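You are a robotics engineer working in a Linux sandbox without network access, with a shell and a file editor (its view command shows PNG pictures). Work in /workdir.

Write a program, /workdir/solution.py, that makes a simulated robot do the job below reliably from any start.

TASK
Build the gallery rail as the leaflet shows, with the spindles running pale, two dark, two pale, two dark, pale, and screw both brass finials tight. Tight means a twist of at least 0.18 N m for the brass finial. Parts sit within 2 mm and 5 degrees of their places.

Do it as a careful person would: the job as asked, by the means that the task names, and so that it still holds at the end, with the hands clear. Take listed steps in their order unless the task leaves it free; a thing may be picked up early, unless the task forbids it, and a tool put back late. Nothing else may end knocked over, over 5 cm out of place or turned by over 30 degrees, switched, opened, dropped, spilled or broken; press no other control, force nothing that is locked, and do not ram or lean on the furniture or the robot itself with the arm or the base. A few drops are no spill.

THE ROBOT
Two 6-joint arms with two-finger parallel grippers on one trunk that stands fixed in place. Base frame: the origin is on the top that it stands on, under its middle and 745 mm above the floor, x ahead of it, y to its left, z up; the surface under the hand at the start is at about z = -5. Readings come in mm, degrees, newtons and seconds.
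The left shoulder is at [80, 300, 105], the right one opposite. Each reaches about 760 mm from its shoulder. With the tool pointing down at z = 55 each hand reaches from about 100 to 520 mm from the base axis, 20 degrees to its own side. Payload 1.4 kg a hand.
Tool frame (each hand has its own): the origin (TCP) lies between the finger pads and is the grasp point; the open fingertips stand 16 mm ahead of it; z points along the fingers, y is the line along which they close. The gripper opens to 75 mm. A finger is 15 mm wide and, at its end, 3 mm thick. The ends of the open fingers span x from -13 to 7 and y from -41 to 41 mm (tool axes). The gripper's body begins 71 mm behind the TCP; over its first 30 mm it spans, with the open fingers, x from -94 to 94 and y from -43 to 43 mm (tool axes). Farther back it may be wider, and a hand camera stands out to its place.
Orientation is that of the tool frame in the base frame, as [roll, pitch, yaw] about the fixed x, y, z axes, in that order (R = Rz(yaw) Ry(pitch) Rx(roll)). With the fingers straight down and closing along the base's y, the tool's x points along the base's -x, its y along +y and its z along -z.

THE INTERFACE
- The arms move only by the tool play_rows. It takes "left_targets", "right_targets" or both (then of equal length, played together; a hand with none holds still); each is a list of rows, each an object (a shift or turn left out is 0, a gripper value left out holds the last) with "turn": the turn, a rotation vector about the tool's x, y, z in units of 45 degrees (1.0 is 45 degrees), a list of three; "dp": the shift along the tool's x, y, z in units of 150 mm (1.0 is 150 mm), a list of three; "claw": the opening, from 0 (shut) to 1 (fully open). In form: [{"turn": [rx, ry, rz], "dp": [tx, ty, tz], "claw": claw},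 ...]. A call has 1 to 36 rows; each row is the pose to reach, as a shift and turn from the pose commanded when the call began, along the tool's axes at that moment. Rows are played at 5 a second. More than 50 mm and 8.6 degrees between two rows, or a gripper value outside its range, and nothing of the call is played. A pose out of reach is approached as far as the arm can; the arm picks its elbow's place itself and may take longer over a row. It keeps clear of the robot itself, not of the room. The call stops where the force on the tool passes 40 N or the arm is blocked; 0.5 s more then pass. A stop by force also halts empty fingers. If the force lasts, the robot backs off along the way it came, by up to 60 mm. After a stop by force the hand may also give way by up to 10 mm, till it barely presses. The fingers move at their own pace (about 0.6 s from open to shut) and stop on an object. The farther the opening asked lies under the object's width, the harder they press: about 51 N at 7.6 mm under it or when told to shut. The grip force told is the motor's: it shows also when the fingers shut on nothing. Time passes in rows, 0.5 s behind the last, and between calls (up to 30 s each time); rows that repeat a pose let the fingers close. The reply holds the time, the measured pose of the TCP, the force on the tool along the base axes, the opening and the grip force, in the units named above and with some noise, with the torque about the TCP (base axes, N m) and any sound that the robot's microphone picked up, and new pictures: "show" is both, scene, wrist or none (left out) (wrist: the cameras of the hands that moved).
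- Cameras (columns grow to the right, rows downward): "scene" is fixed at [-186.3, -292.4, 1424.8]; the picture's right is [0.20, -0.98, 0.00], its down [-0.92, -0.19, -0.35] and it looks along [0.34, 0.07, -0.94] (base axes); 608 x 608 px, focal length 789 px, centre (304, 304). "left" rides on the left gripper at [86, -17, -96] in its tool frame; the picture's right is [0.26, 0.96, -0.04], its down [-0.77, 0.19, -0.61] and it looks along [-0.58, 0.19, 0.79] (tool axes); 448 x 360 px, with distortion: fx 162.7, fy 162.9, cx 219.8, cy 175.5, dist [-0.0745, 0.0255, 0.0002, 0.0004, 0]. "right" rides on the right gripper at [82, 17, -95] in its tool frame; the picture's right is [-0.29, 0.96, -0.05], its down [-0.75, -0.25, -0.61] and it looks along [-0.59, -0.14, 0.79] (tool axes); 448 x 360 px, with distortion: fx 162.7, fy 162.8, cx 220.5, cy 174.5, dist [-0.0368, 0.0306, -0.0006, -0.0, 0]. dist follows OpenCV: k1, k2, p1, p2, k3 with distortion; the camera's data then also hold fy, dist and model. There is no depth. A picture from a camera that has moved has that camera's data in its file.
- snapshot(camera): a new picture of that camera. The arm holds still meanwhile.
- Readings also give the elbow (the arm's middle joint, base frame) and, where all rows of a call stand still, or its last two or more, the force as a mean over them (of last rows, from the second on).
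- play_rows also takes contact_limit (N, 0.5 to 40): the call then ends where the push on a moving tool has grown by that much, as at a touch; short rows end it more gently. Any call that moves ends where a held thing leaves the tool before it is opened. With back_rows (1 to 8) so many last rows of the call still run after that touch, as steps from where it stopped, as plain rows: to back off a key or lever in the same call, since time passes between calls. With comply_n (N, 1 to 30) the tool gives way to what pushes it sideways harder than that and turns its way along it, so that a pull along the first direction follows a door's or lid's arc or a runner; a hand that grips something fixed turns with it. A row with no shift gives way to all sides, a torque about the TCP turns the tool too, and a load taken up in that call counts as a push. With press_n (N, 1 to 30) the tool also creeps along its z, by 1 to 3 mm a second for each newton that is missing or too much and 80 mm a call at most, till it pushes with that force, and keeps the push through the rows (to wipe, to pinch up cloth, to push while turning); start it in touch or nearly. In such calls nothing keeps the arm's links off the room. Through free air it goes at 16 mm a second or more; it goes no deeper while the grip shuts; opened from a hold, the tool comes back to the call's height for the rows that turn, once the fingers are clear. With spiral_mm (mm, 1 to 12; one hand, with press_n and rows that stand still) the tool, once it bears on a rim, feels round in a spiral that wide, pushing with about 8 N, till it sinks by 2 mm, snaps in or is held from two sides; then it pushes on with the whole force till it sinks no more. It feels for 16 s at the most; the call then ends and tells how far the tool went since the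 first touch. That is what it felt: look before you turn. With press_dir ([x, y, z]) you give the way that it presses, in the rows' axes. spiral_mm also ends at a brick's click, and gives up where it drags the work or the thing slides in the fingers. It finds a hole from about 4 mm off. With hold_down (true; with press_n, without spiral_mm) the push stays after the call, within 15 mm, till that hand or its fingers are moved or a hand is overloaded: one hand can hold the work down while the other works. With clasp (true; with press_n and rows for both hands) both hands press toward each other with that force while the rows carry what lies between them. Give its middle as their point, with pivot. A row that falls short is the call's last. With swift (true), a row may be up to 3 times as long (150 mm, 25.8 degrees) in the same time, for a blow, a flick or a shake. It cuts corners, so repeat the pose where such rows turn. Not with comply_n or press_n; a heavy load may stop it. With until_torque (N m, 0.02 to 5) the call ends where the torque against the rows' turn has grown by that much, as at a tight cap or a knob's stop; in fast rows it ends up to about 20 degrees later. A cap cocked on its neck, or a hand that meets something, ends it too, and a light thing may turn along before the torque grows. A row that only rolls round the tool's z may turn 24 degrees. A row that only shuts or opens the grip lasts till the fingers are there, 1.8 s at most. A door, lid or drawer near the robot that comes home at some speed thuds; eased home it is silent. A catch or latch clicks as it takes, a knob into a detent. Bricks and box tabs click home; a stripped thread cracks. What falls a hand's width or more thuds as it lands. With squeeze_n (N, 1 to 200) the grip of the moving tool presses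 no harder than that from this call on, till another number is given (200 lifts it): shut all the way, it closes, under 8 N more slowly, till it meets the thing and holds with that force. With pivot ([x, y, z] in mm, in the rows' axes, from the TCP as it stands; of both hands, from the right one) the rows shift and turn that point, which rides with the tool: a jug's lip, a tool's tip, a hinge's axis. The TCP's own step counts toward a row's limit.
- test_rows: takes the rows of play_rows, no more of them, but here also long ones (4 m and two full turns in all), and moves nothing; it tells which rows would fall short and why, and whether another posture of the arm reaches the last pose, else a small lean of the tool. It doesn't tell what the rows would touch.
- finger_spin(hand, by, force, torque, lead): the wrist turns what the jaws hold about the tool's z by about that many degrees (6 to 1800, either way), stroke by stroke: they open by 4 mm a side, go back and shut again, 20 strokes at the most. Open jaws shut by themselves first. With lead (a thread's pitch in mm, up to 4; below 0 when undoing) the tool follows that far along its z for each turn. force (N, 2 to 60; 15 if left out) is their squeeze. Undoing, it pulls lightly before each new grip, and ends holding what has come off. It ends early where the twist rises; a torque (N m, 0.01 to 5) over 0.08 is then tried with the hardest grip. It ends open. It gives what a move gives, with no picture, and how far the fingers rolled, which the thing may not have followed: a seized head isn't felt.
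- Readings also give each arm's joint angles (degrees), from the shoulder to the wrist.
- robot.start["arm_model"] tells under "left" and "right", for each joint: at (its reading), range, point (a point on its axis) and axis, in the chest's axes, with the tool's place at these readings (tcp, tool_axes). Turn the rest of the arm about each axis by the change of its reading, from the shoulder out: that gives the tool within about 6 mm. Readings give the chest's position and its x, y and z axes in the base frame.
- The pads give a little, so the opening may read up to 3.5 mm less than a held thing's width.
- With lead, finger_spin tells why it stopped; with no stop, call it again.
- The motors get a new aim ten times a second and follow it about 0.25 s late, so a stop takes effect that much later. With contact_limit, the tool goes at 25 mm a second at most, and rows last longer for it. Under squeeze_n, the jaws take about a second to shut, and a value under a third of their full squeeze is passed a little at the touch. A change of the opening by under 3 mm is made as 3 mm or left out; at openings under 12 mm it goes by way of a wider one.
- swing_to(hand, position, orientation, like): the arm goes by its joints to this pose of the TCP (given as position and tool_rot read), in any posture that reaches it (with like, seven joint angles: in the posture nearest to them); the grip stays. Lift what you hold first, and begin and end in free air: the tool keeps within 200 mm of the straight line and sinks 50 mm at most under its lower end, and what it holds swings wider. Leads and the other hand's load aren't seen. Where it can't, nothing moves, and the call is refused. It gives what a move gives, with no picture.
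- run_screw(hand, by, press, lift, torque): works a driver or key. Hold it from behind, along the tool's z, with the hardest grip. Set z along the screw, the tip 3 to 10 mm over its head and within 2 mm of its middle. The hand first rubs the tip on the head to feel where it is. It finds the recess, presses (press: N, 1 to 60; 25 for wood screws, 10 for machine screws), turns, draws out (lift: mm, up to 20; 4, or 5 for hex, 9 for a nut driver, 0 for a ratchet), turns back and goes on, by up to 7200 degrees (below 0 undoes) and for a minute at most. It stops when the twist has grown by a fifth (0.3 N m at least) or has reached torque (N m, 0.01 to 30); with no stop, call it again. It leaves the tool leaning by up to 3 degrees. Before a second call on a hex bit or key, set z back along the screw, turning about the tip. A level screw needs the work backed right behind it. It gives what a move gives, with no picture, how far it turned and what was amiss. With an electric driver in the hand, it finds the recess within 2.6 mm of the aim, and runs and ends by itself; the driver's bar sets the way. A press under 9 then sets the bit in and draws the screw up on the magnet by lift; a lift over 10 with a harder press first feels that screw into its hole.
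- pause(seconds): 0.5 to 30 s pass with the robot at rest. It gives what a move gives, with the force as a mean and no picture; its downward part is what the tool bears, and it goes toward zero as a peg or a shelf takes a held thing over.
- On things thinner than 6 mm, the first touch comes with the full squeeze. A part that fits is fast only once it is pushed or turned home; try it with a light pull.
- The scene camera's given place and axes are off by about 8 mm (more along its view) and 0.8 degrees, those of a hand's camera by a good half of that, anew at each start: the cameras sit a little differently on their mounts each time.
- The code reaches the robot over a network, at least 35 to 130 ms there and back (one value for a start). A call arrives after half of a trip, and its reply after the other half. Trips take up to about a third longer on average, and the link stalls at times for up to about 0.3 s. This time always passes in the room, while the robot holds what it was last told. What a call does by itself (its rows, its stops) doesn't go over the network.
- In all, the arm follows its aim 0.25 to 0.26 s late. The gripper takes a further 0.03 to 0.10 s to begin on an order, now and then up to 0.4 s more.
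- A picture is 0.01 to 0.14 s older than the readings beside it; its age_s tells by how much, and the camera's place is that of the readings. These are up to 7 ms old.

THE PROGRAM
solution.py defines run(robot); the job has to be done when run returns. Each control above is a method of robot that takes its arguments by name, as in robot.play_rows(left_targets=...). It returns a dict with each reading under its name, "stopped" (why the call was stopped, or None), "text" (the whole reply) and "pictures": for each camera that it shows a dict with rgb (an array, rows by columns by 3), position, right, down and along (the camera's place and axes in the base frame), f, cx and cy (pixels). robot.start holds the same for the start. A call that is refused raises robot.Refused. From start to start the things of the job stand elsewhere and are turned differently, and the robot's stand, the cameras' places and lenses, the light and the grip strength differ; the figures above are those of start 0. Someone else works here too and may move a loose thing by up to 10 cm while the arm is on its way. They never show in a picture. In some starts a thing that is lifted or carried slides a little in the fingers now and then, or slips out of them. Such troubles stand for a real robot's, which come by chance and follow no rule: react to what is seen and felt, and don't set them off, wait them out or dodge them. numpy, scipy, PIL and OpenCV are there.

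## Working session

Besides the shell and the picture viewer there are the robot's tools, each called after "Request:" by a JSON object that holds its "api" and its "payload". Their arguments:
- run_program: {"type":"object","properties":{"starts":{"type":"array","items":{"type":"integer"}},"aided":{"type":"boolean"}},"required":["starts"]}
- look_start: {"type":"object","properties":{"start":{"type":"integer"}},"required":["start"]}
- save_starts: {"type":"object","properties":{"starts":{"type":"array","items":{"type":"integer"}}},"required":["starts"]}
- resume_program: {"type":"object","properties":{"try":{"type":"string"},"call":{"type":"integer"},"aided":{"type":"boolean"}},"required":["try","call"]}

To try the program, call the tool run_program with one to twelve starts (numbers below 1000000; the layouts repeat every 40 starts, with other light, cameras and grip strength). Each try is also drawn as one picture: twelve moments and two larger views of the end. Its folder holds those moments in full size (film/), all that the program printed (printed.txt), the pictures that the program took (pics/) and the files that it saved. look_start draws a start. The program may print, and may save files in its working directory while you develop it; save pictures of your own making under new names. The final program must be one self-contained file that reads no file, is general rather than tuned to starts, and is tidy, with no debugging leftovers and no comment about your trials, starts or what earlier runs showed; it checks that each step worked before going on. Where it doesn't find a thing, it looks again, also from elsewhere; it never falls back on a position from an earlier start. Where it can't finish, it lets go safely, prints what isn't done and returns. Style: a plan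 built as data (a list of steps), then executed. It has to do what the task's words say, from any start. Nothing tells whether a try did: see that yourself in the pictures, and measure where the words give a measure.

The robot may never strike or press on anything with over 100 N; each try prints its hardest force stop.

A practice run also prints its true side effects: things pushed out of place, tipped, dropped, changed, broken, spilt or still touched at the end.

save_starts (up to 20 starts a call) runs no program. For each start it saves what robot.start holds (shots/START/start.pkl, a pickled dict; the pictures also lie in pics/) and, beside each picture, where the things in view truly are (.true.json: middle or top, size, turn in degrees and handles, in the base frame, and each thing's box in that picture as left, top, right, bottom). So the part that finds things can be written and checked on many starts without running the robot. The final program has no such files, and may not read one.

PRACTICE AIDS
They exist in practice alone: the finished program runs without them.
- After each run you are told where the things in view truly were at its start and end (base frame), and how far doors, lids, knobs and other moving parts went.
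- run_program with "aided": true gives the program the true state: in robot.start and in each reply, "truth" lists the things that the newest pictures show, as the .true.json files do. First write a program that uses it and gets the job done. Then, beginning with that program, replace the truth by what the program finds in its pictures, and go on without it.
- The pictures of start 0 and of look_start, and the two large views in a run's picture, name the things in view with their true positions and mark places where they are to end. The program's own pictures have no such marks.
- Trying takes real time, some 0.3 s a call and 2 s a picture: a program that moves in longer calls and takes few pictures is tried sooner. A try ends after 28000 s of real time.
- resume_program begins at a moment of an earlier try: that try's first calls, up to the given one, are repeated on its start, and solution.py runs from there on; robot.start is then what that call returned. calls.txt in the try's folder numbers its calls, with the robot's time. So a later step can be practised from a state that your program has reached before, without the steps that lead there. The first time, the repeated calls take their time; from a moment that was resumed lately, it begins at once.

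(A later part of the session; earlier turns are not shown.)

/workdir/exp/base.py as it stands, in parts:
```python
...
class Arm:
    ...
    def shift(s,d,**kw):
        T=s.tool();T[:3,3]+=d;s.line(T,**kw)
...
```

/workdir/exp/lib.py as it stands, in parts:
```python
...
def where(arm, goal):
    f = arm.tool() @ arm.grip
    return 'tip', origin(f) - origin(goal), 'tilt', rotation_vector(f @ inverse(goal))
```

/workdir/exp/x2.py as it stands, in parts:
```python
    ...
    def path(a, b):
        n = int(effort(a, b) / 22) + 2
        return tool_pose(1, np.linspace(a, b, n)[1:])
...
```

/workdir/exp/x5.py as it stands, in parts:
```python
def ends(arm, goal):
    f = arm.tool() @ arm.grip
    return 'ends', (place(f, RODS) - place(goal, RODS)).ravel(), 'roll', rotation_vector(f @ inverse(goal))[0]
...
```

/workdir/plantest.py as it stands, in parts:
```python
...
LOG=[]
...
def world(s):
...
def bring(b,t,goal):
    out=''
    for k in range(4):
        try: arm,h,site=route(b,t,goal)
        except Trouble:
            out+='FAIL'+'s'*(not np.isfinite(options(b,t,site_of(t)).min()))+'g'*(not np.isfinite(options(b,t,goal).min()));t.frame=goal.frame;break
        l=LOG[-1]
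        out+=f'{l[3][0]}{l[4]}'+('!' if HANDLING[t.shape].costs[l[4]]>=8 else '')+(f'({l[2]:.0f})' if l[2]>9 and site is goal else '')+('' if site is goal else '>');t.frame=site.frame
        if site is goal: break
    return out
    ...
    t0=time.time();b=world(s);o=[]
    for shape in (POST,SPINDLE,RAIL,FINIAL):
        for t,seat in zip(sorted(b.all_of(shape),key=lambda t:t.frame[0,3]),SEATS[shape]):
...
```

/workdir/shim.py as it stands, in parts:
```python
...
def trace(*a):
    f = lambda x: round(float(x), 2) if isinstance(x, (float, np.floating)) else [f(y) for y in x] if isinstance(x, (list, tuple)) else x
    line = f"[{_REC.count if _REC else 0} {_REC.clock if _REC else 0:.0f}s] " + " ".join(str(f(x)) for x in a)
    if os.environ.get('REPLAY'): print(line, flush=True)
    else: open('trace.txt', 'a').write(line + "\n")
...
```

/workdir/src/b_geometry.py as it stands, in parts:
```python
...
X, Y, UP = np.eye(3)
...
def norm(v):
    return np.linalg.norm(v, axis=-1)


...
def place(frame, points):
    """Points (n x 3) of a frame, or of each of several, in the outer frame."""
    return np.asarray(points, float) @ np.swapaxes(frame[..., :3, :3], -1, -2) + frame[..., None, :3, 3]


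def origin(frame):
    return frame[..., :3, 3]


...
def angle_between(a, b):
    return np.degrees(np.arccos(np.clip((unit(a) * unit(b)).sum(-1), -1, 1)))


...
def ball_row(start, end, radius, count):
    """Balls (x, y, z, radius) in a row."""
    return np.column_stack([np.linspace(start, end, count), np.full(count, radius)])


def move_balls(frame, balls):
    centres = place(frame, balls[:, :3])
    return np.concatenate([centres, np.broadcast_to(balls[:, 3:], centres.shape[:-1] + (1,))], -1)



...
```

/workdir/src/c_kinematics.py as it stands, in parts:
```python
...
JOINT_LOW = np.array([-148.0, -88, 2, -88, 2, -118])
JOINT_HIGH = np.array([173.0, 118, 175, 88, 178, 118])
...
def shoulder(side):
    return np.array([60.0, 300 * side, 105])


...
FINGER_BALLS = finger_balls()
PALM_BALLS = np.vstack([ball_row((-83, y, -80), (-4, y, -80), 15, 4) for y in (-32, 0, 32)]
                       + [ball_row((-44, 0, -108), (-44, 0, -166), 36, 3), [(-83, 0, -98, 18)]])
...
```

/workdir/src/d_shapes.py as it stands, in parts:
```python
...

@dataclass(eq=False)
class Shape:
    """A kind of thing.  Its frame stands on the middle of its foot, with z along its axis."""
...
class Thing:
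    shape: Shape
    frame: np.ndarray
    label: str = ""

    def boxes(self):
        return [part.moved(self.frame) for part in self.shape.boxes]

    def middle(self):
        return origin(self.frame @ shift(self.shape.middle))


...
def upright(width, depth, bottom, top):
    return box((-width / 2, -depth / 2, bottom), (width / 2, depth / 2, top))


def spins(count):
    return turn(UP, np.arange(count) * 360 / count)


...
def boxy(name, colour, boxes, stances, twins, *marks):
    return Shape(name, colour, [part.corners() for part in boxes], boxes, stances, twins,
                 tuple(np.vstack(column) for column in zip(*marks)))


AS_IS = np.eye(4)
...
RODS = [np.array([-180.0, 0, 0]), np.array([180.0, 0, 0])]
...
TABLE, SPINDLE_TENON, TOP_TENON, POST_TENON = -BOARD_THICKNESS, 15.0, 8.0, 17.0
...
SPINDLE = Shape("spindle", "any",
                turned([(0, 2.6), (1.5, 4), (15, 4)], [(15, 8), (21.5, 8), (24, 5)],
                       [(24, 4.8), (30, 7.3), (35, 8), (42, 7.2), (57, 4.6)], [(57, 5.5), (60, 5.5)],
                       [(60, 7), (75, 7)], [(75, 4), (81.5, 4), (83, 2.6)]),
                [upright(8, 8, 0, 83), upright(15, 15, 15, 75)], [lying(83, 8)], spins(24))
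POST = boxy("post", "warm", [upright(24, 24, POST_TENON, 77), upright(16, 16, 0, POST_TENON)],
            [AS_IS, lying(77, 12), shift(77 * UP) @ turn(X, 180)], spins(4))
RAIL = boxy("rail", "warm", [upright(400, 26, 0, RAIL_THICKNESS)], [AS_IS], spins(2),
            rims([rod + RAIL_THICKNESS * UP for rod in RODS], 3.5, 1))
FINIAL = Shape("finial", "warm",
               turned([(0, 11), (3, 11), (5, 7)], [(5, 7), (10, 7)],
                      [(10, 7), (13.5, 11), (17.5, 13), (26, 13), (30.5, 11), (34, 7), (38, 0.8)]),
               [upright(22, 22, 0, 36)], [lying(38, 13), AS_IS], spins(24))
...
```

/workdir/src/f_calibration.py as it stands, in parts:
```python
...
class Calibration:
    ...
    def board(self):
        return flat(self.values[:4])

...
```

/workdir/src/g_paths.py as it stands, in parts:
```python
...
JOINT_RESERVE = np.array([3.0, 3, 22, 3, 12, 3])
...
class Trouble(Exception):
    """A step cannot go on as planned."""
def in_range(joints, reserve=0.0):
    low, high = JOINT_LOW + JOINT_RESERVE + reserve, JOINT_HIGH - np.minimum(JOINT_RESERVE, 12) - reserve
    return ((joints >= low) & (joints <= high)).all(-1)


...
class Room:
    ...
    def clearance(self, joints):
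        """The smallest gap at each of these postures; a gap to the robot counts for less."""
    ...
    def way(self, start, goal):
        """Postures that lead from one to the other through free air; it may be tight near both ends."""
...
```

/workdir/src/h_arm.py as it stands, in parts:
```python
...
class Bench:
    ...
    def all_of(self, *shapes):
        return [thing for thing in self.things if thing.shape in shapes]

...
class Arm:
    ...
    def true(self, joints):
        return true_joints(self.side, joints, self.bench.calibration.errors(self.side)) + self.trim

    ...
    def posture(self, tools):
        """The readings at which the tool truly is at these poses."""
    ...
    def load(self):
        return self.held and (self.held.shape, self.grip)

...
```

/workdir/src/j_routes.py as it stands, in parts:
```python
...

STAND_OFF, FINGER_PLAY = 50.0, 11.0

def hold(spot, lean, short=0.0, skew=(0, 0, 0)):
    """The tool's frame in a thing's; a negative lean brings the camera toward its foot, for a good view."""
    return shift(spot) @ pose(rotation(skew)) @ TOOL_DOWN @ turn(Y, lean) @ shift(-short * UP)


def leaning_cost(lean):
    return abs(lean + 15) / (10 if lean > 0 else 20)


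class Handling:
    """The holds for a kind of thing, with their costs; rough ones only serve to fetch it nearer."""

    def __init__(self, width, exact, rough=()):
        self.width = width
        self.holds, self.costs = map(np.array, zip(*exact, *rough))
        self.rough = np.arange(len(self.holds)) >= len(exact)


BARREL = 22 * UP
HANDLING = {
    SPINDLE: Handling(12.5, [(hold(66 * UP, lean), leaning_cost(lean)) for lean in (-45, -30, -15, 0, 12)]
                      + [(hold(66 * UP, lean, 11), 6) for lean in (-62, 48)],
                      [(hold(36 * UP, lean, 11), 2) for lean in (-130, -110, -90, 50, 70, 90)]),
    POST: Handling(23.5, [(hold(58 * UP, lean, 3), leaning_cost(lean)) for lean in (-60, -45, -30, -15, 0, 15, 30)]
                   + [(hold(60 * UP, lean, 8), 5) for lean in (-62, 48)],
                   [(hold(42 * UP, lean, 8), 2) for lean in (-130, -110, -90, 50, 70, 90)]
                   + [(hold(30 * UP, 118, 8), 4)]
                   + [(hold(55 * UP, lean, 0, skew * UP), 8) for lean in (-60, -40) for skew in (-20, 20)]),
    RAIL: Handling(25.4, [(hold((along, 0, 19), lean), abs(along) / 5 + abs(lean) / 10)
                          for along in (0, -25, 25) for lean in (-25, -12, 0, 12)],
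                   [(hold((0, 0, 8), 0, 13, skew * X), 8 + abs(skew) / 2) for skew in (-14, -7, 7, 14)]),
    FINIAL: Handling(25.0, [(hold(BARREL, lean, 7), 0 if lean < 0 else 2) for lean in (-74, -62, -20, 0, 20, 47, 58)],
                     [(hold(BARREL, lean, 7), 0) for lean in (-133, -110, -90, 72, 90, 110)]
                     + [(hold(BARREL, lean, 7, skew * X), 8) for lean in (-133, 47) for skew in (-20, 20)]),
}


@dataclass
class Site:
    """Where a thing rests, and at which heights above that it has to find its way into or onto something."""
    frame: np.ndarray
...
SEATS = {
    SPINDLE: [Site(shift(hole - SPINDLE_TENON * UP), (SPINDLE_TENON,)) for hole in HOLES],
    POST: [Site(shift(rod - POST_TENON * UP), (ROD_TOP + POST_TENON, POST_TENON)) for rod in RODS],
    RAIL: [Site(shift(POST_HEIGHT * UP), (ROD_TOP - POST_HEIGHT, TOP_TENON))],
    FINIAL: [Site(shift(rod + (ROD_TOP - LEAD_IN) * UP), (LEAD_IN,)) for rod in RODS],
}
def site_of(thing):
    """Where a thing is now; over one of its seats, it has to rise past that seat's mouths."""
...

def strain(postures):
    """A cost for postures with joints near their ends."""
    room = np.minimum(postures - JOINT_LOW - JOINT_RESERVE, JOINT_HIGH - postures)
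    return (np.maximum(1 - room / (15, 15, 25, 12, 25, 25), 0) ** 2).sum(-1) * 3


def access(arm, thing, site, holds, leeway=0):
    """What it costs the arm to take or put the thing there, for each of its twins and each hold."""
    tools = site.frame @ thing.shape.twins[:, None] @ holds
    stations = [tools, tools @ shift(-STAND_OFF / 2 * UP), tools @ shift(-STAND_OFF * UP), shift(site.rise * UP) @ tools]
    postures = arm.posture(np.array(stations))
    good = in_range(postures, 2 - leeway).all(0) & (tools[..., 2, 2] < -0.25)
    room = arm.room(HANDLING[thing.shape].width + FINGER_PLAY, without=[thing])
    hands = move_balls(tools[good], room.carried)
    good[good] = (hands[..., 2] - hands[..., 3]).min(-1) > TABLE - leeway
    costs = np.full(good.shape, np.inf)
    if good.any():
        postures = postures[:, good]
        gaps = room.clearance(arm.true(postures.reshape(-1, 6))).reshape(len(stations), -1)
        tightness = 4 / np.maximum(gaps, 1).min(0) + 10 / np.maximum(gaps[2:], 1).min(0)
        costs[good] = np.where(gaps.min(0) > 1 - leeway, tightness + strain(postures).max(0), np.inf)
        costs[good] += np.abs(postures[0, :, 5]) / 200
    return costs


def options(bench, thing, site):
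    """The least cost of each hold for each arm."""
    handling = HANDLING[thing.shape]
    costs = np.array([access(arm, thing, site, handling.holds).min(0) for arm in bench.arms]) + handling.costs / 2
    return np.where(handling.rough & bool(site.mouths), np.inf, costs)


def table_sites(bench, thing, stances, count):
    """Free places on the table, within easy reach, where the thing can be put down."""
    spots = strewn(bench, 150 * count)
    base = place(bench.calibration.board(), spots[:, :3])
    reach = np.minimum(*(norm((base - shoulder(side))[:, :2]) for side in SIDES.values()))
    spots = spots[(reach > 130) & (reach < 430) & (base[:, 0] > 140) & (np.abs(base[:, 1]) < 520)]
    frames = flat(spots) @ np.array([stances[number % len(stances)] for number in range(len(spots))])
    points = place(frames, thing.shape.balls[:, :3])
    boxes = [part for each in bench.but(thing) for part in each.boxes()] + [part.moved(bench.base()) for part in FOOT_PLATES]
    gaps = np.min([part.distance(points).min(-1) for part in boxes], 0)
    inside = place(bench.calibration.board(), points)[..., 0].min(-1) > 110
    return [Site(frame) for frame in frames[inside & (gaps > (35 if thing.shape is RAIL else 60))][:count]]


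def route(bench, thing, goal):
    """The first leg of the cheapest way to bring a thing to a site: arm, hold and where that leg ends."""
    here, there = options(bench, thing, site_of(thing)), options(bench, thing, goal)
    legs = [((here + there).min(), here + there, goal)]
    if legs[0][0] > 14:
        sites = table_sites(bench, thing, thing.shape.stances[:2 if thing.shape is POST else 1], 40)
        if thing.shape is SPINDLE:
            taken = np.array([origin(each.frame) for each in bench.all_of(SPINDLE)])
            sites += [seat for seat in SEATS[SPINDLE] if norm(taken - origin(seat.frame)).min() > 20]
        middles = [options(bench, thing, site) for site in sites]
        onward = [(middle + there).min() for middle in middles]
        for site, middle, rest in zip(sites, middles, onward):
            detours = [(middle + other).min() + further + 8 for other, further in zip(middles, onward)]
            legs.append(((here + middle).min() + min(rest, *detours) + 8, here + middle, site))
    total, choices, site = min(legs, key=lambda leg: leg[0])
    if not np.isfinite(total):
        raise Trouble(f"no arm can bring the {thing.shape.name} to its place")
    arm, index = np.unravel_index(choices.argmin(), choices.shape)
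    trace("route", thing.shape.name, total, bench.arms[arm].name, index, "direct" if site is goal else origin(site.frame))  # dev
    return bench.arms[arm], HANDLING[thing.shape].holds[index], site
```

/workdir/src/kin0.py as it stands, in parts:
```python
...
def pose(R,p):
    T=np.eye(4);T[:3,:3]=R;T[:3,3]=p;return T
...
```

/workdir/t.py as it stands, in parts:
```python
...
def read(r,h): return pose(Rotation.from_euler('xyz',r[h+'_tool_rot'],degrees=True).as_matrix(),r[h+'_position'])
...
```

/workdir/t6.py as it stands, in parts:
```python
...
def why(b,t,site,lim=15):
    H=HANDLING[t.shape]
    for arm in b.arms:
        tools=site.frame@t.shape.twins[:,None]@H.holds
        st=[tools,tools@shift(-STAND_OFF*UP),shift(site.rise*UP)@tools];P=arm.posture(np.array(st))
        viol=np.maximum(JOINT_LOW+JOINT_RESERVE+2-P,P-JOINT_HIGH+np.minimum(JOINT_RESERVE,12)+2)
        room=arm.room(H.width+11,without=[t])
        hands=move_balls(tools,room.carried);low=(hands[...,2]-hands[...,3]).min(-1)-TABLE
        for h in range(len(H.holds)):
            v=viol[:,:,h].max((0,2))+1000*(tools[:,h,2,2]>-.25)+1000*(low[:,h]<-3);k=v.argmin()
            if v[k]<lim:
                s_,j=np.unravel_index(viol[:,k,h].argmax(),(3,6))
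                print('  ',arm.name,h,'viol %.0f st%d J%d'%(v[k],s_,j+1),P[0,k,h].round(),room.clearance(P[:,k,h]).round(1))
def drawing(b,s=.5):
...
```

View /workdir/v/a.png

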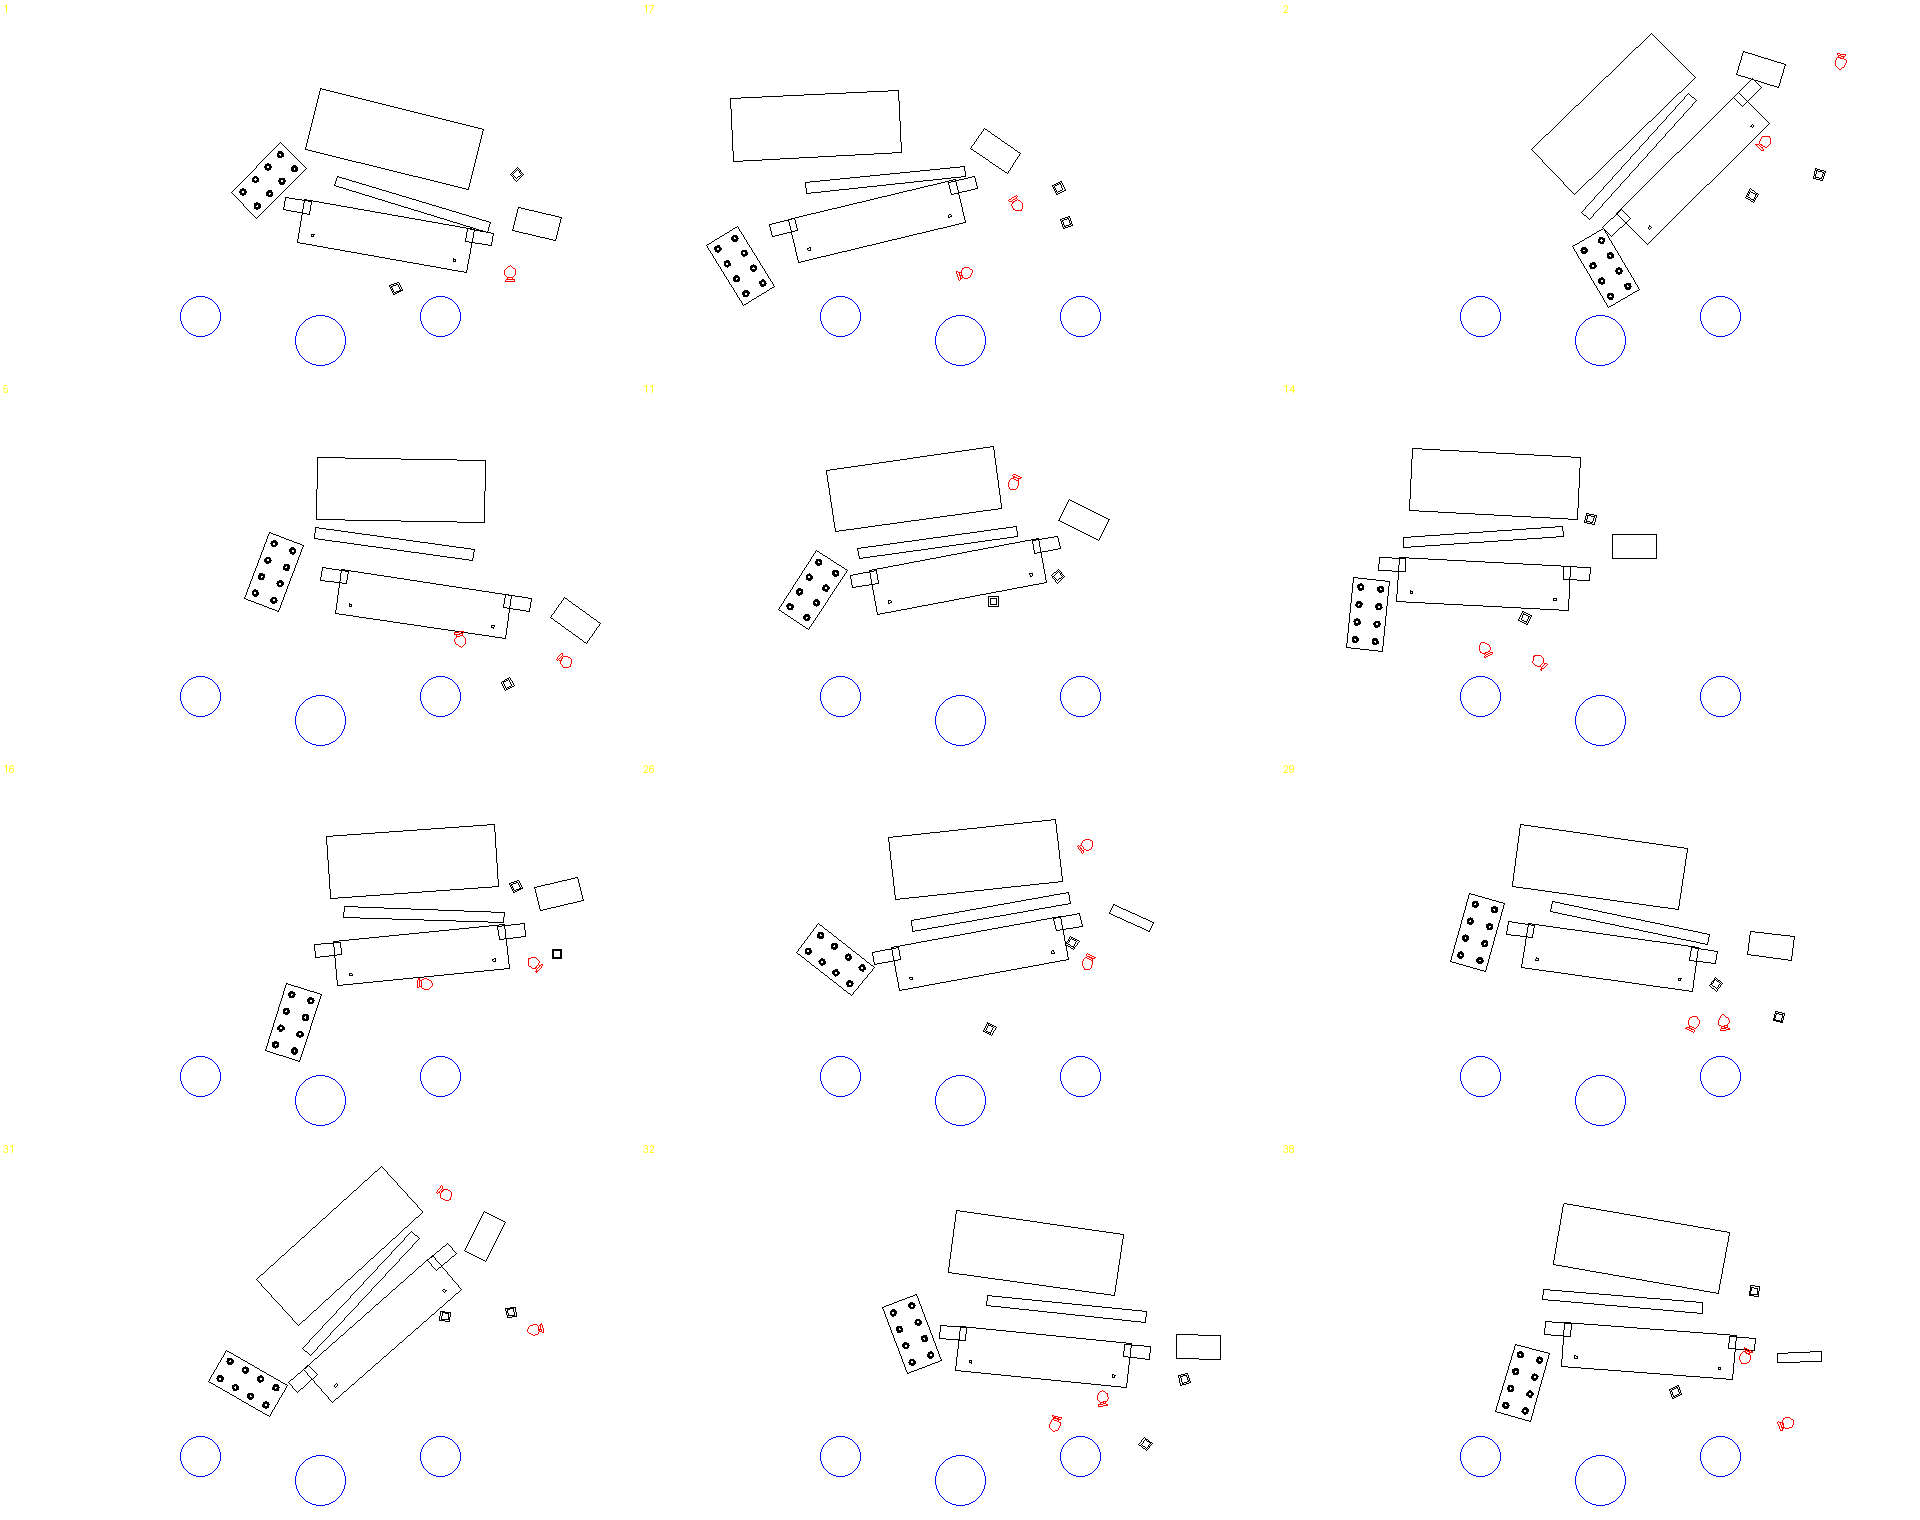

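```bash
cd /workdir && grep -h "] sight" runs/01[4-9]*/trace.txt runs/02*/trace.txt | awk '{printf "%s %s %s | ", $4,$5,$6}'; echo; grep -h "in hand" runs/01[4-9]*/trace.txt runs/02*/trace.txt | awk '{printf "%s %s | ", $5,$6}'; echo; grep -h "both" runs/019*/trace.txt | cut -c1-120; grep -h "stopped:" runs/0*/trace.txt | cut -d' ' -f4- | sed 's/[-0-9.]\+/N/g; s/\[.*//' | sort | uniq -c; python - <<'E'
import pickle,numpy as np
DB=pickle.load(open('db.pkl','rb'))
print([(s,t['name'],t['tilt'],t['centre']) for s in range(40) for t in DB[s]['things'] if (t['name'].endswith('spindle') or 'rail' == t['name'][-4:] or t['name']=='spindle block') and t['tilt']>4])
print(sorted({t['name'] for s in range(40) for t in DB[s]['things']}))
E
cat runs/024*/printed.txt; grep -v "t board" runs/014*/trace.txt | head -50 | cut -c1-170
```

```text
spindle 60 0.78 | spindle 65 0.71 | spindle 74 0.95 | spindle 95 1.0 | spindle 61 0.79 | spindle 74 0.8 | spindle 62 0.89 | spindle 85 0.96 | spindle 69 0.97 | spindle 64 0.82 | spindle 45 0.64 | spindle 77 0.91 | spindle 67 0.96 | spindle 69 0.91 | spindle 71 1.0 | spindle 85 1.0 | post 98 0.94 | post 111 0.87 | post 92 0.98 | post 108 1.0 | rail 113 0.97 | rail 111 0.93 | finial 21 0.53 | finial 20 0.43 | 
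45 0.65 | 63 0.89 | 68 0.96 | 64 0.91 | 66 0.92 | 52 0.73 | 51 0.72 | 62 1.0 | 61 1.0 | 59 0.95 | 58 0.95 | 55 0.9 | 56 0.92 | 50 0.82 | 50 0.82 | 45 0.7 | 59 0.94 | 61 0.95 | 61 0.94 | 64 0.98 | 64 0.97 | 53 0.8 | 54 0.83 | 61 0.91 | 55 0.86 | 58 0.89 | 59 0.89 | 60 0.92 | 55 0.86 | 48 0.73 | 48 0.73 | 37 0.79 | 43 0.9 | 41 0.84 | 38 0.79 | 42 0.88 | 45 0.92 | 38 0.78 | 40 0.82 | 37 0.77 | 48 1.0 | 44 0.9 | 45 0.9 | 45 0.9 | 41 0.87 | 38 0.79 | 40 0.85 | 36 0.73 | 48 0.94 | 42 0.81 | 48 0.92 | 45 0.9 | 40 0.77 | 39 0.74 | 35 0.67 | 44 0.94 | 40 0.85 | 44 0.88 | 45 0.92 | 46 0.94 | 28 0.57 | 21 0.44 | 24 0.5 | 72 1.0 | 60 0.85 | 57 0.81 | 67 0.93 | 70 0.96 | 64 0.9 | 67 0.93 | 72 0.99 | 54 0.74 | 83 0.99 | 75 0.88 | 76 0.89 | 78 0.92 | 78 0.91 | 76 0.89 | 32 0.38 | 49 0.56 | 61 0.92 | 54 0.82 | 50 0.75 | 50 0.74 | 54 0.79 | 51 0.74 | 48 0.7 | 47 0.69 | 52 0.75 | 52 0.74 | 51 0.74 | 47 0.68 | 44 0.64 | 49 0.71 | 50 0.77 | 11 0.5 | 20 0.91 | 13 0.62 | 13 0.62 | 13 0.62 | 11 0.55 | 13 0.62 | 
[338 433s] both [np.True_, False] 179 0.95 [-2.21 -0.46  0.6   8.78 -0.05 -3.98]
[341 434s] both [np.True_, False] 160 0.87 [ 1.02 -0.35 -0.32  0.11 -0.29  0.7 ]
[344 436s] both [np.True_, False] 152 0.84 [-0.67 -0.1  -0.   -0.13 -0.16 -0.29]
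[347 437s] both [np.True_, False] 157 0.86 [ 1.06 -0.31 -0.29 -0.06 -0.4   0.9 ]
[350 438s] both [np.True_, False] 160 0.88 [ 0.89 -0.32 -0.35 -0.18 -0.29  0.8 ]
[353 440s] both [np.True_, False] 155 0.86 [-0.54  0.02  0.01 -0.26 -0.01 -0.08]
[356 441s] both [np.True_, False] 155 0.85 [ 0.81 -0.34 -0.29 -0.31 -0.34  1.02]
[359 444s] both [np.True_, False] 149 0.85 [ 0.54 -0.37 -0.3  -0.09 -0.42  1.48]
[362 448s] both [np.True_, False] 133 0.79 [ 1.08 -0.04 -0.38 -0.05 -0.22  0.93]
[365 450s] both [np.True_, False] 127 0.76 [ 1.27  0.53 -0.3   0.27 -0.26  0.75]
      9 stopped: stopped in row N (right hand): the torque grew by the amount asked; the commanded pose is now the measured one 
[]
['ash spindle', 'brass finial', 'gallery post', 'gallery rail leaflet', 'post block', 'spindle block', 'top rail', 'walnut spindle']
[15 18s] board [323.19 -90.82   0.   -91.22] 2.89
[16 18s] sketch leaflet 3.28 [510.42  29.53  -3.3 ]
[42 91s] calibration [328.72 -86.66  25.57 -90.83] [ 0.88 -0.18 -0.42 -0.39  1.06 -5.25  0.05  0.07  0.3   0.69  0.06  0.36  0.31  4.68  1.23  4.05  0.09 -0.88 -0.01 -0.3
[42 91s] sketch leaflet 9.14 [510.3   29.99  -2.43]
[42 91s] sketch post block 7.2 [ 486.76 -456.9    -2.43]
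[42 91s] candidate rail 15.58 [213.32 -57.34  -2.43]
[46 104s]    ? rail 1 0 2.0 [[148, 0.93], [146, 0.95]] 16.73 1.27
[46 104s] found rail [217.9  -52.19   5.72] 1.0
[46 104s] candidate spindle block 10.87 [356.04 274.85  -2.28]
[50 110s]    ? spindle block 1 0 1.76 [[101, 0.71], [85, 0.77]] 1.01 1.17
[50 110s] found spindle block [352.59 274.88   9.68] 1.0
[50 110s] candidate post 10.51 [ 429.15 -209.78   -2.32]
[54 121s]    ? post 1 0 2.0 [[67, 0.66], [58, 0.64]] 2.99 1.12
[54 121s]    ? post 1 30 2.0 [[64, 0.64], [35, 0.42]] 7.09 0.96
[54 121s]    ? post 1 60 2.0 [[68, 0.66], [49, 0.56]] 2.04 1.09
[54 121s]    ? post -1 0 1.82 [[30, 0.27], [33, 0.44]] 2.43 0.79
[54 121s]    ? post -1 30 1.82 [[42, 0.43], [44, 0.56]] 9.31 0.86
[54 121s]    ? post -1 60 1.82 [[46, 0.5], [38, 0.46]] 2.26 0.91
[54 121s]    ? post 0 0 1.55 [[16, 0.31], [25, 0.52]] 8.9 0.72
[54 121s]    ? post 0 180 1.55 [[11, 0.21], [11, 0.26]] 6.89 0.54
[54 121s]    ? finial 1 0 1.7 [[15, 0.33], [18, 0.5]] 6.93 0.77
[54 121s]    ? finial 0 0 1.65 [[14, 0.39], [16, 0.42]] 3.66 0.78
[54 121s]    ? finial 0 180 1.65 [[11, 0.2], [18, 0.41]] 6.47 0.64
[54 121s] found post [ 428.99 -212.45   36.18] 1.0
[54 121s] candidate post 6.66 [ 273.83 -426.33   -2.32]
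[58 131s]    ? post 1 0 2.0 [[99, 0.93], [90, 0.84]] 4.31 1.34
[58 131s]    ? post 1 30 2.0 [[104, 0.94], [77, 0.71]] 4.27 1.28
[58 131s]    ? post 1 60 2.0 [[83, 0.75], [90, 0.84]] 5.53 1.24
[58 131s]    ? post -1 0 1.92 [[86, 0.83], [75, 0.71]] 6.71 1.18
[58 131s]    ? post -1 30 1.92 [[66, 0.67], [73, 0.69]] 5.93 1.1
[58 131s]    ? post -1 60 1.92 [[51, 0.53], [71, 0.66]] 8.15 0.99
[58 131s]    ? post 0 0 1.77 [[6, 0.09], [12, 0.17]] 2.33 0.53
[58 131s]    ? post 0 180 1.77 [[2, 0.03], [23, 0.31]] 3.55 0.56
[58 131s]    ? finial 0 0 1.74 [[22, 0.38], [19, 0.31]] 7.12 0.71
[58 131s]    ? finial 0 180 1.74 [[16, 0.28], [15, 0.26]] 6.84 0.64
[58 131s]    ? finial 1 0 1.73 [[16, 0.36], [11, 0.22]] 6.81 0.65
[58 131s] found post [ 273.48 -427.33   36.19] 1.0
[58 131s] candidate finial 8.0 [ 290.47 -525.31   -2.31]
[62 138s]    ? finial 0 0 2.0 [[27, 0.44], [43, 0.74]] 1.81 1.07
[62 138s]    ? finial 0 180 2.0 [[23, 0.35], [26, 0.43]] 3.24 0.86
[62 138s]    ? finial 1 0 2.0 [[18, 0.39], [18, 0.33]] 5.96 0.8
[62 138s] found finial [ 288.19 -525.87   10.69] 0.0
[62 138s] candidate finial 5.73 [ 272.33 -362.56   -2.31]
[66 146s]    ? finial 0 0 2.0 [[23, 0.37], [20, 0.32]] 5.44 0.79
[66 146s]    ? finial 0 180 2.0 [[33, 0.56], [30, 0.48]] 2.04 1.0
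[66 146s]    ? finial 1 0 2.0 [[17, 0.33], [21, 0.38]] 1.33 0.84
[66 146s] found finial [ 278.4  -364.08   10.69] 0.0
[66 146s] state survey
[66 146s] route spindle 5.01 left 1 direct
[69 151s] sight spindle 60 0.78 [-0.65  0.49 -0.13]
```

```bash
cd /workdir && python - <<'E'
import re
s=open('src/j_routes.py').read()
a=s.index('class Handling');b=s.index('@dataclass\nclass Site')
s=s[:a]+'''class Handling:
    """The holds for a kind of thing, with their costs; rough ones only serve to fetch it nearer."""

    def __init__(self, width, exact, rough, tips=((0, 0, 0),)):
        self.width, self.tips = width, np.array(tips)
        self.holds, self.costs = map(np.array, zip(*exact, *rough))
        self.rough = np.arange(len(self.holds)) >= len(exact)


BARREL, MAKESHIFT = 22 * UP, 8
HANDLING = {
    SPINDLE: Handling(12.5, [(hold(66 * UP, lean), leaning_cost(lean)) for lean in (-45, -30, -15, 0, 12)]
                      + [(hold(66 * UP, lean, 11), 6) for lean in (-62, 48)],
                      [(hold(36 * UP, lean, 12), 2) for lean in (-130, -110, -90, 50, 70, 90)]),
    POST: Handling(23.5, [(hold(58 * UP, lean, 3), leaning_cost(lean)) for lean in (-60, -45, -30, -15, 0, 15, 30)]
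                   + [(hold(60 * UP, lean, 8), 5) for lean in (-62, 48)]
                   + [(hold(height * UP, lean), MAKESHIFT) for height in (46, 68) for lean in range(-56, 50, 8)],
                   [(hold(42 * UP, lean, 8), 2) for lean in (-130, -110, -90, 50, 70, 90)]
                   + [(hold(30 * UP, 118, 8), 4)]
                   + [(hold(55 * UP, lean, 0, skew * UP), MAKESHIFT) for lean in (-60, -40) for skew in (-20, 20)]),
    RAIL: Handling(25.4, [(hold((along, 0, 19), lean), abs(along) / 5 + abs(lean) / 10)
                          for along in (0, -25, 25) for lean in (-25, -12, 0, 12)],
                   [(hold((0, 0, 8), 0, 13, skew * X), MAKESHIFT + abs(skew) / 2) for skew in (-14, -7, 7, 14)], RODS),
    FINIAL: Handling(25.0, [(hold(BARREL, lean, 8), 0 if lean < 0 else 2) for lean in (-74, -62, -20, 0, 20, 47, 58)],
                     [(hold(BARREL, lean, 8), 0) for lean in (-133, -110, -90, 72, 90, 110)]
                     + [(hold(BARREL, lean, 11, skew * X), MAKESHIFT + abs(skew) / 5)
                        for lean in (-136, -122, -106, -90, -70, 44, 58, 74, 90, 110) for skew in (-90, -24, -12, 0, 12, 24, 90)]),
}


'''+s[b:]
a=s.index('def options(');b=s.index('def table_sites')
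s=s[:a]+'''def options(bench, thing, site, chosen=True):
    """The least cost of each of the chosen holds for each arm."""
    handling = HANDLING[thing.shape]
    costs = np.full((len(bench.arms), len(handling.holds)), np.inf)
    chosen = chosen & ~(handling.rough & bool(site.mouths))
    costs[:, chosen] = [access(arm, thing, site, handling.holds[chosen]).min(0) for arm in bench.arms]
    return costs + handling.costs / 2


'''+s[b:]
a=s.index('def route(')
s=s[:a]+'''def detours(bench, thing, here, there):
    """First legs to places from which another grip takes the thing on, with the cost of the whole way."""
    sites = table_sites(bench, thing, thing.shape.stances[:2 if thing.shape is POST else 1], 40)
    if thing.shape is SPINDLE:
        sites += [seat for seat in SEATS[SPINDLE] if not occupant(bench, SPINDLE, seat)]
    chosen = HANDLING[thing.shape].costs < MAKESHIFT
    for costs in (here.min(0), there.min(0)):
        chosen |= costs < np.sort(costs)[4]
    middles = [options(bench, thing, site, chosen) for site in sites]
    onward = [(middle + there).min() for middle in middles]
    for site, middle, rest in zip(sites, middles, onward):
        longer = [(middle + other).min() + further + REGRIP for other, further in zip(middles, onward)]
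        yield (here + middle).min() + REGRIP + min(rest, *longer), here + middle, site


def route(bench, thing, here, goal, direct=True):
    """The first leg of the cheapest way to bring a thing to a site: arm, hold and where that leg ends."""
    here, there = here + thing.wear, options(bench, thing, goal)
    legs = [((here + there).min() if direct else np.inf, here + there, goal)]
    if legs[0][0] > REGRIP + 6:
        legs += detours(bench, thing, here, there)
    total, choices, site = min(legs, key=lambda leg: leg[0])
    if not np.isfinite(total):
        raise Trouble(f"no arm can bring the {thing.shape.name} to its place")
    arm, index = np.unravel_index(choices.argmin(), choices.shape)
    thing.wear = thing.wear + 2 * (choices == choices.min())
    trace("route", thing.shape.name, total, bench.arms[arm].name, index, "direct" if site is goal else origin(site.frame))  # dev
    return bench.arms[arm], HANDLING[thing.shape].holds[index], site
'''
s=s.replace('STAND_OFF, FINGER_PLAY = 50.0, 11.0','STAND_OFF, FINGER_PLAY, REGRIP = 50.0, 11.0, 8.0')
s=s.replace('''def strain(''','''def occupant(bench, shape, seat):
    return next((thing for thing in bench.all_of(shape) if norm(origin(thing.frame) - origin(seat.frame)) < 8), None)


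def span(shape, holds):
    """How wide the thing is between the fingers in each of these holds."""
    return np.where(np.abs(holds[..., 2, 1]) > 0.9, shape.size[2], HANDLING[shape].width)


def strain(''')
a=s.index('def access(');b=s.index('def options(')
s=s[:a]+'''def access(arm, thing, site, holds, leeway=0):
    """What it costs the arm to take or put the thing there, for each of its twins and each hold."""
    tools = site.frame @ thing.shape.twins[:, None] @ holds
    stations = [tools, tools @ shift(-STAND_OFF / 2 * UP), tools @ shift(-STAND_OFF * UP), shift(site.rise * UP) @ tools]
    postures = arm.posture(np.array(stations))
    reached = in_range(postures, 1 - leeway).all(0) & (tools[..., 2, 2] < -0.25)
    costs, widths = np.full(reached.shape, np.inf), span(thing.shape, holds)
    for width in set(widths):
        room, good = arm.room(width + FINGER_PLAY, without=[thing]), reached & (widths == width)
        hands = move_balls(tools[good], room.carried)
        good[good] = (hands[..., 2] - hands[..., 3]).min(-1) > TABLE - leeway
        if good.any():
            gaps = room.clearance(arm.true(postures[:, good].reshape(-1, 6))).reshape(len(stations), -1)
            tightness = 4 / np.maximum(gaps, 1).min(0) + 10 / np.maximum(gaps[2:], 1).min(0)
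            costs[good] = np.where(gaps.min(0) > -leeway, tightness + strain(postures[:, good]).max(0), np.inf)
    return costs + np.abs(postures[0, ..., 5]) / 200


'''+s[b:]
open('src/j_routes.py','w').write(s)
s=open('src/d_shapes.py').read()
s=s.replace('''    label: str = ""
''','''    label: str = ""
    wear: np.ndarray = 0.0      # added costs of the grips that have been used on it
''')
open('src/d_shapes.py','w').write(s)
s=open('plantest.py').read()
s=s.replace("route(b,t,goal)","route(b,t,options(b,t,site_of(t)),goal)")
s=s.replace("""    for shape in (POST,SPINDLE,RAIL,FINIAL):""","""    G=Thing(boxy('g','any',[upright(400,26,0,76)],[],spins(1)),AS_IS)
    for t in b.all_of(FINIAL):
        now=options(b,t,site_of(t));b.things.append(G);later=options(b,t,site_of(t))
        if later.min()>now.min()+3:
            try: arm,h,site=route(b,t,now,SEATS[FINIAL][0],False);t.frame=site.frame;o.append(f'early{LOG[-1][4]}({now.min():.0f})')
            except Trouble: o.append('earlyFAIL')
        b.things.remove(G)
    for shape in (POST,SPINDLE,RAIL,FINIAL):""")
open('plantest.py','w').write(s)
E
python plantest.py 1 17 2 5 11 14 16 26 29 31 32 38
```

```text
1 l2 FAILg | | r2 | r0 | 3s
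17 FAILg r2 | | l2 | l9>r0 r5 | 5s
2 r3 r2 | | r1 | r9>r1 FAILs | 5s
5 r3 | | r2 | r42!>r1 r1 | 3s
11 l3 r3 | | l1 | r65!>r1 | 3s
14 early0(2) l3 l2 | | l2 | l1 l0 | 4s
16 early76(17) r2 r3 | | r2 | l0 r6 | 4s
26 l3 r3 | | r1 | r6 r22!>r0 | 4s
29 r1 r3 | | r1 | r0 r1(15) | 4s
31 r3 r2 | | r2 | r5 FAILs | 3s
32 early12(2) r3 r3 | | r2 | l0 r74!>l0 | 5s
38 l2 r3 | | r1 | r67!>l0 r1 | 4s
```

```bash
cd /workdir && sed -i 's/room.clearance(P\[:,k,h\])/room.clearance(arm.true(P[:,k,h]))/; s/lim=15/lim=8/' t6.py && python - <<'E'
from t6 import *
for s,k in ((1,1),(17,0)):
    b=world(s);t=b.all_of(POST)[0];site=SEATS[POST][k];print(s)
    res=[]
    for arm in b.arms:
      for height in (46,58,68,74):
        for short in (0,8):
          leans=np.arange(-70,51,5);H=np.array([hold(height*UP,l,short) for l in leans])
          tools=site.frame@t.shape.twins[:,None]@H
          P=arm.posture(np.array([tools,tools@shift(-25*UP),tools@shift(-50*UP),shift((site.rise-6)*UP)@tools]))
          viol=np.maximum(JOINT_LOW+JOINT_RESERVE+1-P,P-JOINT_HIGH+np.minimum(JOINT_RESERVE,12)+1)
          v=viol.max((0,3));room=arm.room(34.5,without=[t])
          for i,j in np.argwhere(v<5):
              c=room.clearance(arm.true(P[:,i,j]))
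              res.append((max(v[i,j],-c.min()/3),arm.name,height,short,leans[j],v[i,j].round(1),viol[:,i,j].max(0).argmax()+1,c.round(),P[0,i,j].round()))
    for r in sorted(res,key=lambda r:r[0])[:9]: print(*r[1:])
E
```

```text
1
left 74 8 -65 -17.6 3 [ 3. 13. 24. 42.] [ 72.  47.  69.   1.  65. -13.]
left 58 8 -60 -4.1 3 [-1. 12. 24. 38.] [ 72.  50.  62.  10.  66. -15.]
left 74 0 -65 -13.9 3 [-1. 10. 20. 40.] [ 72.  49.  66.   2.  65. -12.]
left 68 8 -65 -20.0 3 [-3.  7. 18. 42.] [ 72.  47.  69.   0.  65. -13.]
left 68 0 -65 -16.5 3 [-7.  4. 14. 40.] [ 72.  49.  67.   1.  65. -12.]
left 74 8 -70 -31.0 3 [-10.  -1.   7.  45.] [ 71.  45.  76. -10.  63. -11.]
left 58 0 -60 3.4 3 [-5.  8. 20. 36.] [ 73.  52.  60.  10.  67. -14.]
left 74 0 -70 -28.1 3 [-13.  -4.   5.  43.] [ 72.  47.  73.  -9.  64. -10.]
left 46 8 -60 -11.3 3 [-13.  -0.  12.  38.] [ 72.  51.  64.   7.  66. -15.]
17
left 46 0 0 0.8 4 [ 0.  6. 10. 20.] [-22.  -7. 128.  59.  90.  -9.]
left 58 0 -5 0.1 4 [-3.  2.  7. 22.] [-23. -13. 129.  59.  89. -10.]
left 46 8 -5 -0.8 4 [-4. -0.  6. 21.] [-23. -13. 130.  58.  89. -10.]
left 46 0 -10 1.5 4 [ 8. 14. 14. 95.] [-29. -18. 135.  60. 100.  74.]
left 74 0 -10 0.1 4 [-5.  1.  6. 26.] [-24. -19. 129.  59.  88. -10.]
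left 46 0 -15 1.7 4 [10. 14. 14. 95.] [-24. -19. 135.  60. 105.  78.]
left 46 0 -5 1.7 4 [ 7. 14. 14. 95.] [-33. -17. 134.  60.  95.  70.]
left 68 8 -10 0.6 4 [-5.  1.  6. 25.] [-24. -19. 129.  60.  88. -10.]
left 58 8 -5 1.9 4 [-2.  5.  8. 22.] [-23. -14. 128.  61.  89. -10.]
```

```bash
cd /workdir && python - <<'E'
s=open('src/c_kinematics.py').read()
s=s.replace("ball_row((-83, y, -80), (-4, y, -80), 15, 4)","ball_row((-83, y, -85), (-4, y, -85), 15, 4)")
open('src/c_kinematics.py','w').write(s)
s=open('src/j_routes.py').read()
s=s.replace("""                   + [(hold(height * UP, lean), MAKESHIFT) for height in (46, 68) for lean in range(-56, 50, 8)],""",
"""                   + [(hold(38 * UP, lean), MAKESHIFT) for lean in range(-32, 20, 8)]
                   + [(hold(64 * UP, lean, 11), MAKESHIFT) for lean in range(-64, -48, 2)],""")
open('src/j_routes.py','w').write(s)
E
python plantest.py 1 17; python - <<'E'
import sys; sys.path.insert(0,'/workdir')
from t6 import *
for s,k in ((1,1),):
    b=world(s);t=b.all_of(POST)[0];site=SEATS[POST][k];print(s)
    res=[]
    for arm in b.arms[1:]:
      for height in (30,38,):
        for short in (0,8):
          leans=np.arange(-70,51,5);H=np.array([hold(height*UP,l,short) for l in leans])
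          tools=site.frame@t.shape.twins[:,None]@H
          P=arm.posture(np.array([tools,tools@shift(-25*UP),tools@shift(-50*UP),shift((site.rise-6)*UP)@tools]))
          viol=np.maximum(JOINT_LOW+JOINT_RESERVE+1-P,P-JOINT_HIGH+np.minimum(JOINT_RESERVE,12)+1)
          v=viol.max((0,3));room=arm.room(34.5,without=[t])
          for i,j in np.argwhere(v<12):
              c=room.clearance(arm.true(P[:,i,j]))
              res.append((max(v[i,j],-c.min()/3),arm.name,height,short,leans[j],v[i,j].round(1),viol[:,i,j].max(0).argmax()+1,c.round(),P[0,i,j].round()))
    for r in sorted(res,key=lambda r:r[0])[:9]: print(*r[1:])
E
```

```text
1 l2 r3>l17!(13) | | r2 | r0 | 3s
17 FAILg r2 | | l2 | l9>r0 r5 | 5s
1
right 30 0 -5 2.9 4 [-4. 14. 14. 26.] [-26. -26. 143.  61.  95.  74.]
right 30 0 0 2.9 4 [-4. 14. 14. 26.] [-31. -24. 143.  61.  90.  69.]
right 30 0 -10 3.3 4 [-4. 14. 14. 25.] [-20. -28. 143.  62. 100.  79.]
right 30 0 5 3.3 4 [-3. 14. 14. 26.] [-36. -22. 143.  61.  85.  64.]
right 30 0 5 3.7 4 [-3. 14. 14. 26.] [  8. -24. 144.  62.  95. -72.]
right 30 0 0 3.7 4 [-4. 14. 14. 26.] [  3. -26. 144.  62.  90. -77.]
right 30 0 10 4.0 4 [-3. 14. 14. 26.] [ 13. -22. 144.  61.  99. -67.]
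right 30 0 10 4.0 4 [-3. 14. 14. 26.] [-40. -19. 142.  61.  81.  59.]
right 30 0 -5 4.1 4 [-4. 14. 14. 26.] [ -3. -27. 144.  63.  85. -83.]
```

```bash
cd /workdir && python - <<'E'
s=open('src/j_routes.py').read()
s=s.replace("reached = in_range(postures, 1 - leeway).all(0) & (tools[..., 2, 2] < -0.25)",
"reached = in_range(postures[0], 1 - leeway) & in_range(postures, -1.5 - leeway / 2).all(0) & (tools[..., 2, 2] < -0.25)")
open('src/j_routes.py','w').write(s)
E
python plantest.py 1 17 31 2;  python - <<'E'
import sys; sys.path.insert(0,'/workdir')
from t6 import *
for s in (31,2):
    b=world(s);t=max(b.all_of(FINIAL),key=lambda t:place(b.calibration.board(),[t.middle()])[0,0]);arm=b.arms[1];print(s,norm((place(b.calibration.board(),[t.middle()])[0]-shoulder(-1))[:2]))
    R=Rotation.random(400000,random_state=0).as_matrix();R=R[R[:,2,2]<-.3]
    c=origin(t.frame@shift(BARREL))
    for short in (8,12):
        tools=pose(R,c)@shift(-short*UP);room=arm.room(34,without=[t]);h=move_balls(tools,room.carried);tools=tools[(h[...,2]-h[...,3]).min(-1)>TABLE]
        P=arm.posture(tools);ok=in_range(P,-1);print(short,ok.sum())
        for T,p in list(zip(tools[ok],P[ok]))[:60:6]: print(p.round(),'y tilt',np.degrees(np.arcsin(T[2,1])).round(),'skew',(90-angle_between(T[:3,1],t.frame[:3,2])).round(),'z',T[2,2].round(2))
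E
```

```text
1 l2 r3>l17!(13) | | r2 | r0 | 3s
17 r3>l12!(12) r2 | | l2 | l9>r0 r5 | 6s
31 r3 r2 | | r2 | r5 FAILs | 3s
2 r3 r2 | | r1 | r9>r1 FAILs | 5s
31 655.1099144418439
8 199
[ -5.  72.  23.  42.  72. -14.] y tilt 3.0 skew -32.0 z -0.71
[-0. 61. 48. 24. 98. 21.] y tilt 10.0 skew -68.0 z -0.69
[ -5.  66.  35.  34.  72. -21.] y tilt -2.0 skew -26.0 z -0.7
[ -3.  69.  29.  39.  81. -14.] y tilt -3.0 skew -35.0 z -0.73
[ -2.  61.  47.  25.  81. -23.] y tilt -10.0 skew -28.0 z -0.69
[ -6.  70.  30.  37.  67. -18.] y tilt 4.0 skew -26.0 z -0.68
[-3. 59. 53. 19. 84. -4.] y tilt 1.0 skew -45.0 z -0.66
[  3.  65.  40.  30. 114.  25.] y tilt 2.0 skew -79.0 z -0.66
[ 1. 67. 34. 35. 99.  5.] y tilt -3.0 skew -58.0 z -0.72
[-3. 70. 28. 39. 81. -7.] y tilt 2.0 skew -41.0 z -0.73
12 787
[  4.  71.  25.  40. 111.   2.] y tilt -14.0 skew -57.0 z -0.69
[  1.  67.  32.  39. 107.  35.] y tilt 11.0 skew -78.0 z -0.73
[ -9.  60.  54.  29.  74. 114.] y tilt 26.0 skew -6.0 z -0.78
[ -4.  61.  45.  28.  71. -34.] y tilt -11.0 skew -16.0 z -0.68
[ -4.  60.  50.  23.  73. -22.] y tilt -5.0 skew -26.0 z -0.66
[ -7.  66.  37.  45.  83. 107.] y tilt 27.0 skew -13.0 z -0.85
[  4.  69.  30.  38. 110.   4.] y tilt -12.0 skew -59.0 z -0.7
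[-4. 58. 55. 18. 86. 18.] y tilt 16.0 skew -58.0 z -0.66
[ -7.  67.  35.  33.  64. -11.] y tilt 10.0 skew -30.0 z -0.65
[ -2.  64.  40.  34.  79. -42.] y tilt -20.0 skew -11.0 z -0.74
2 704.0596565632773
8 0
12 2
[-29.  75.  25.  26.  81.  15.] y tilt 17.0 skew -24.0 z -0.59
```

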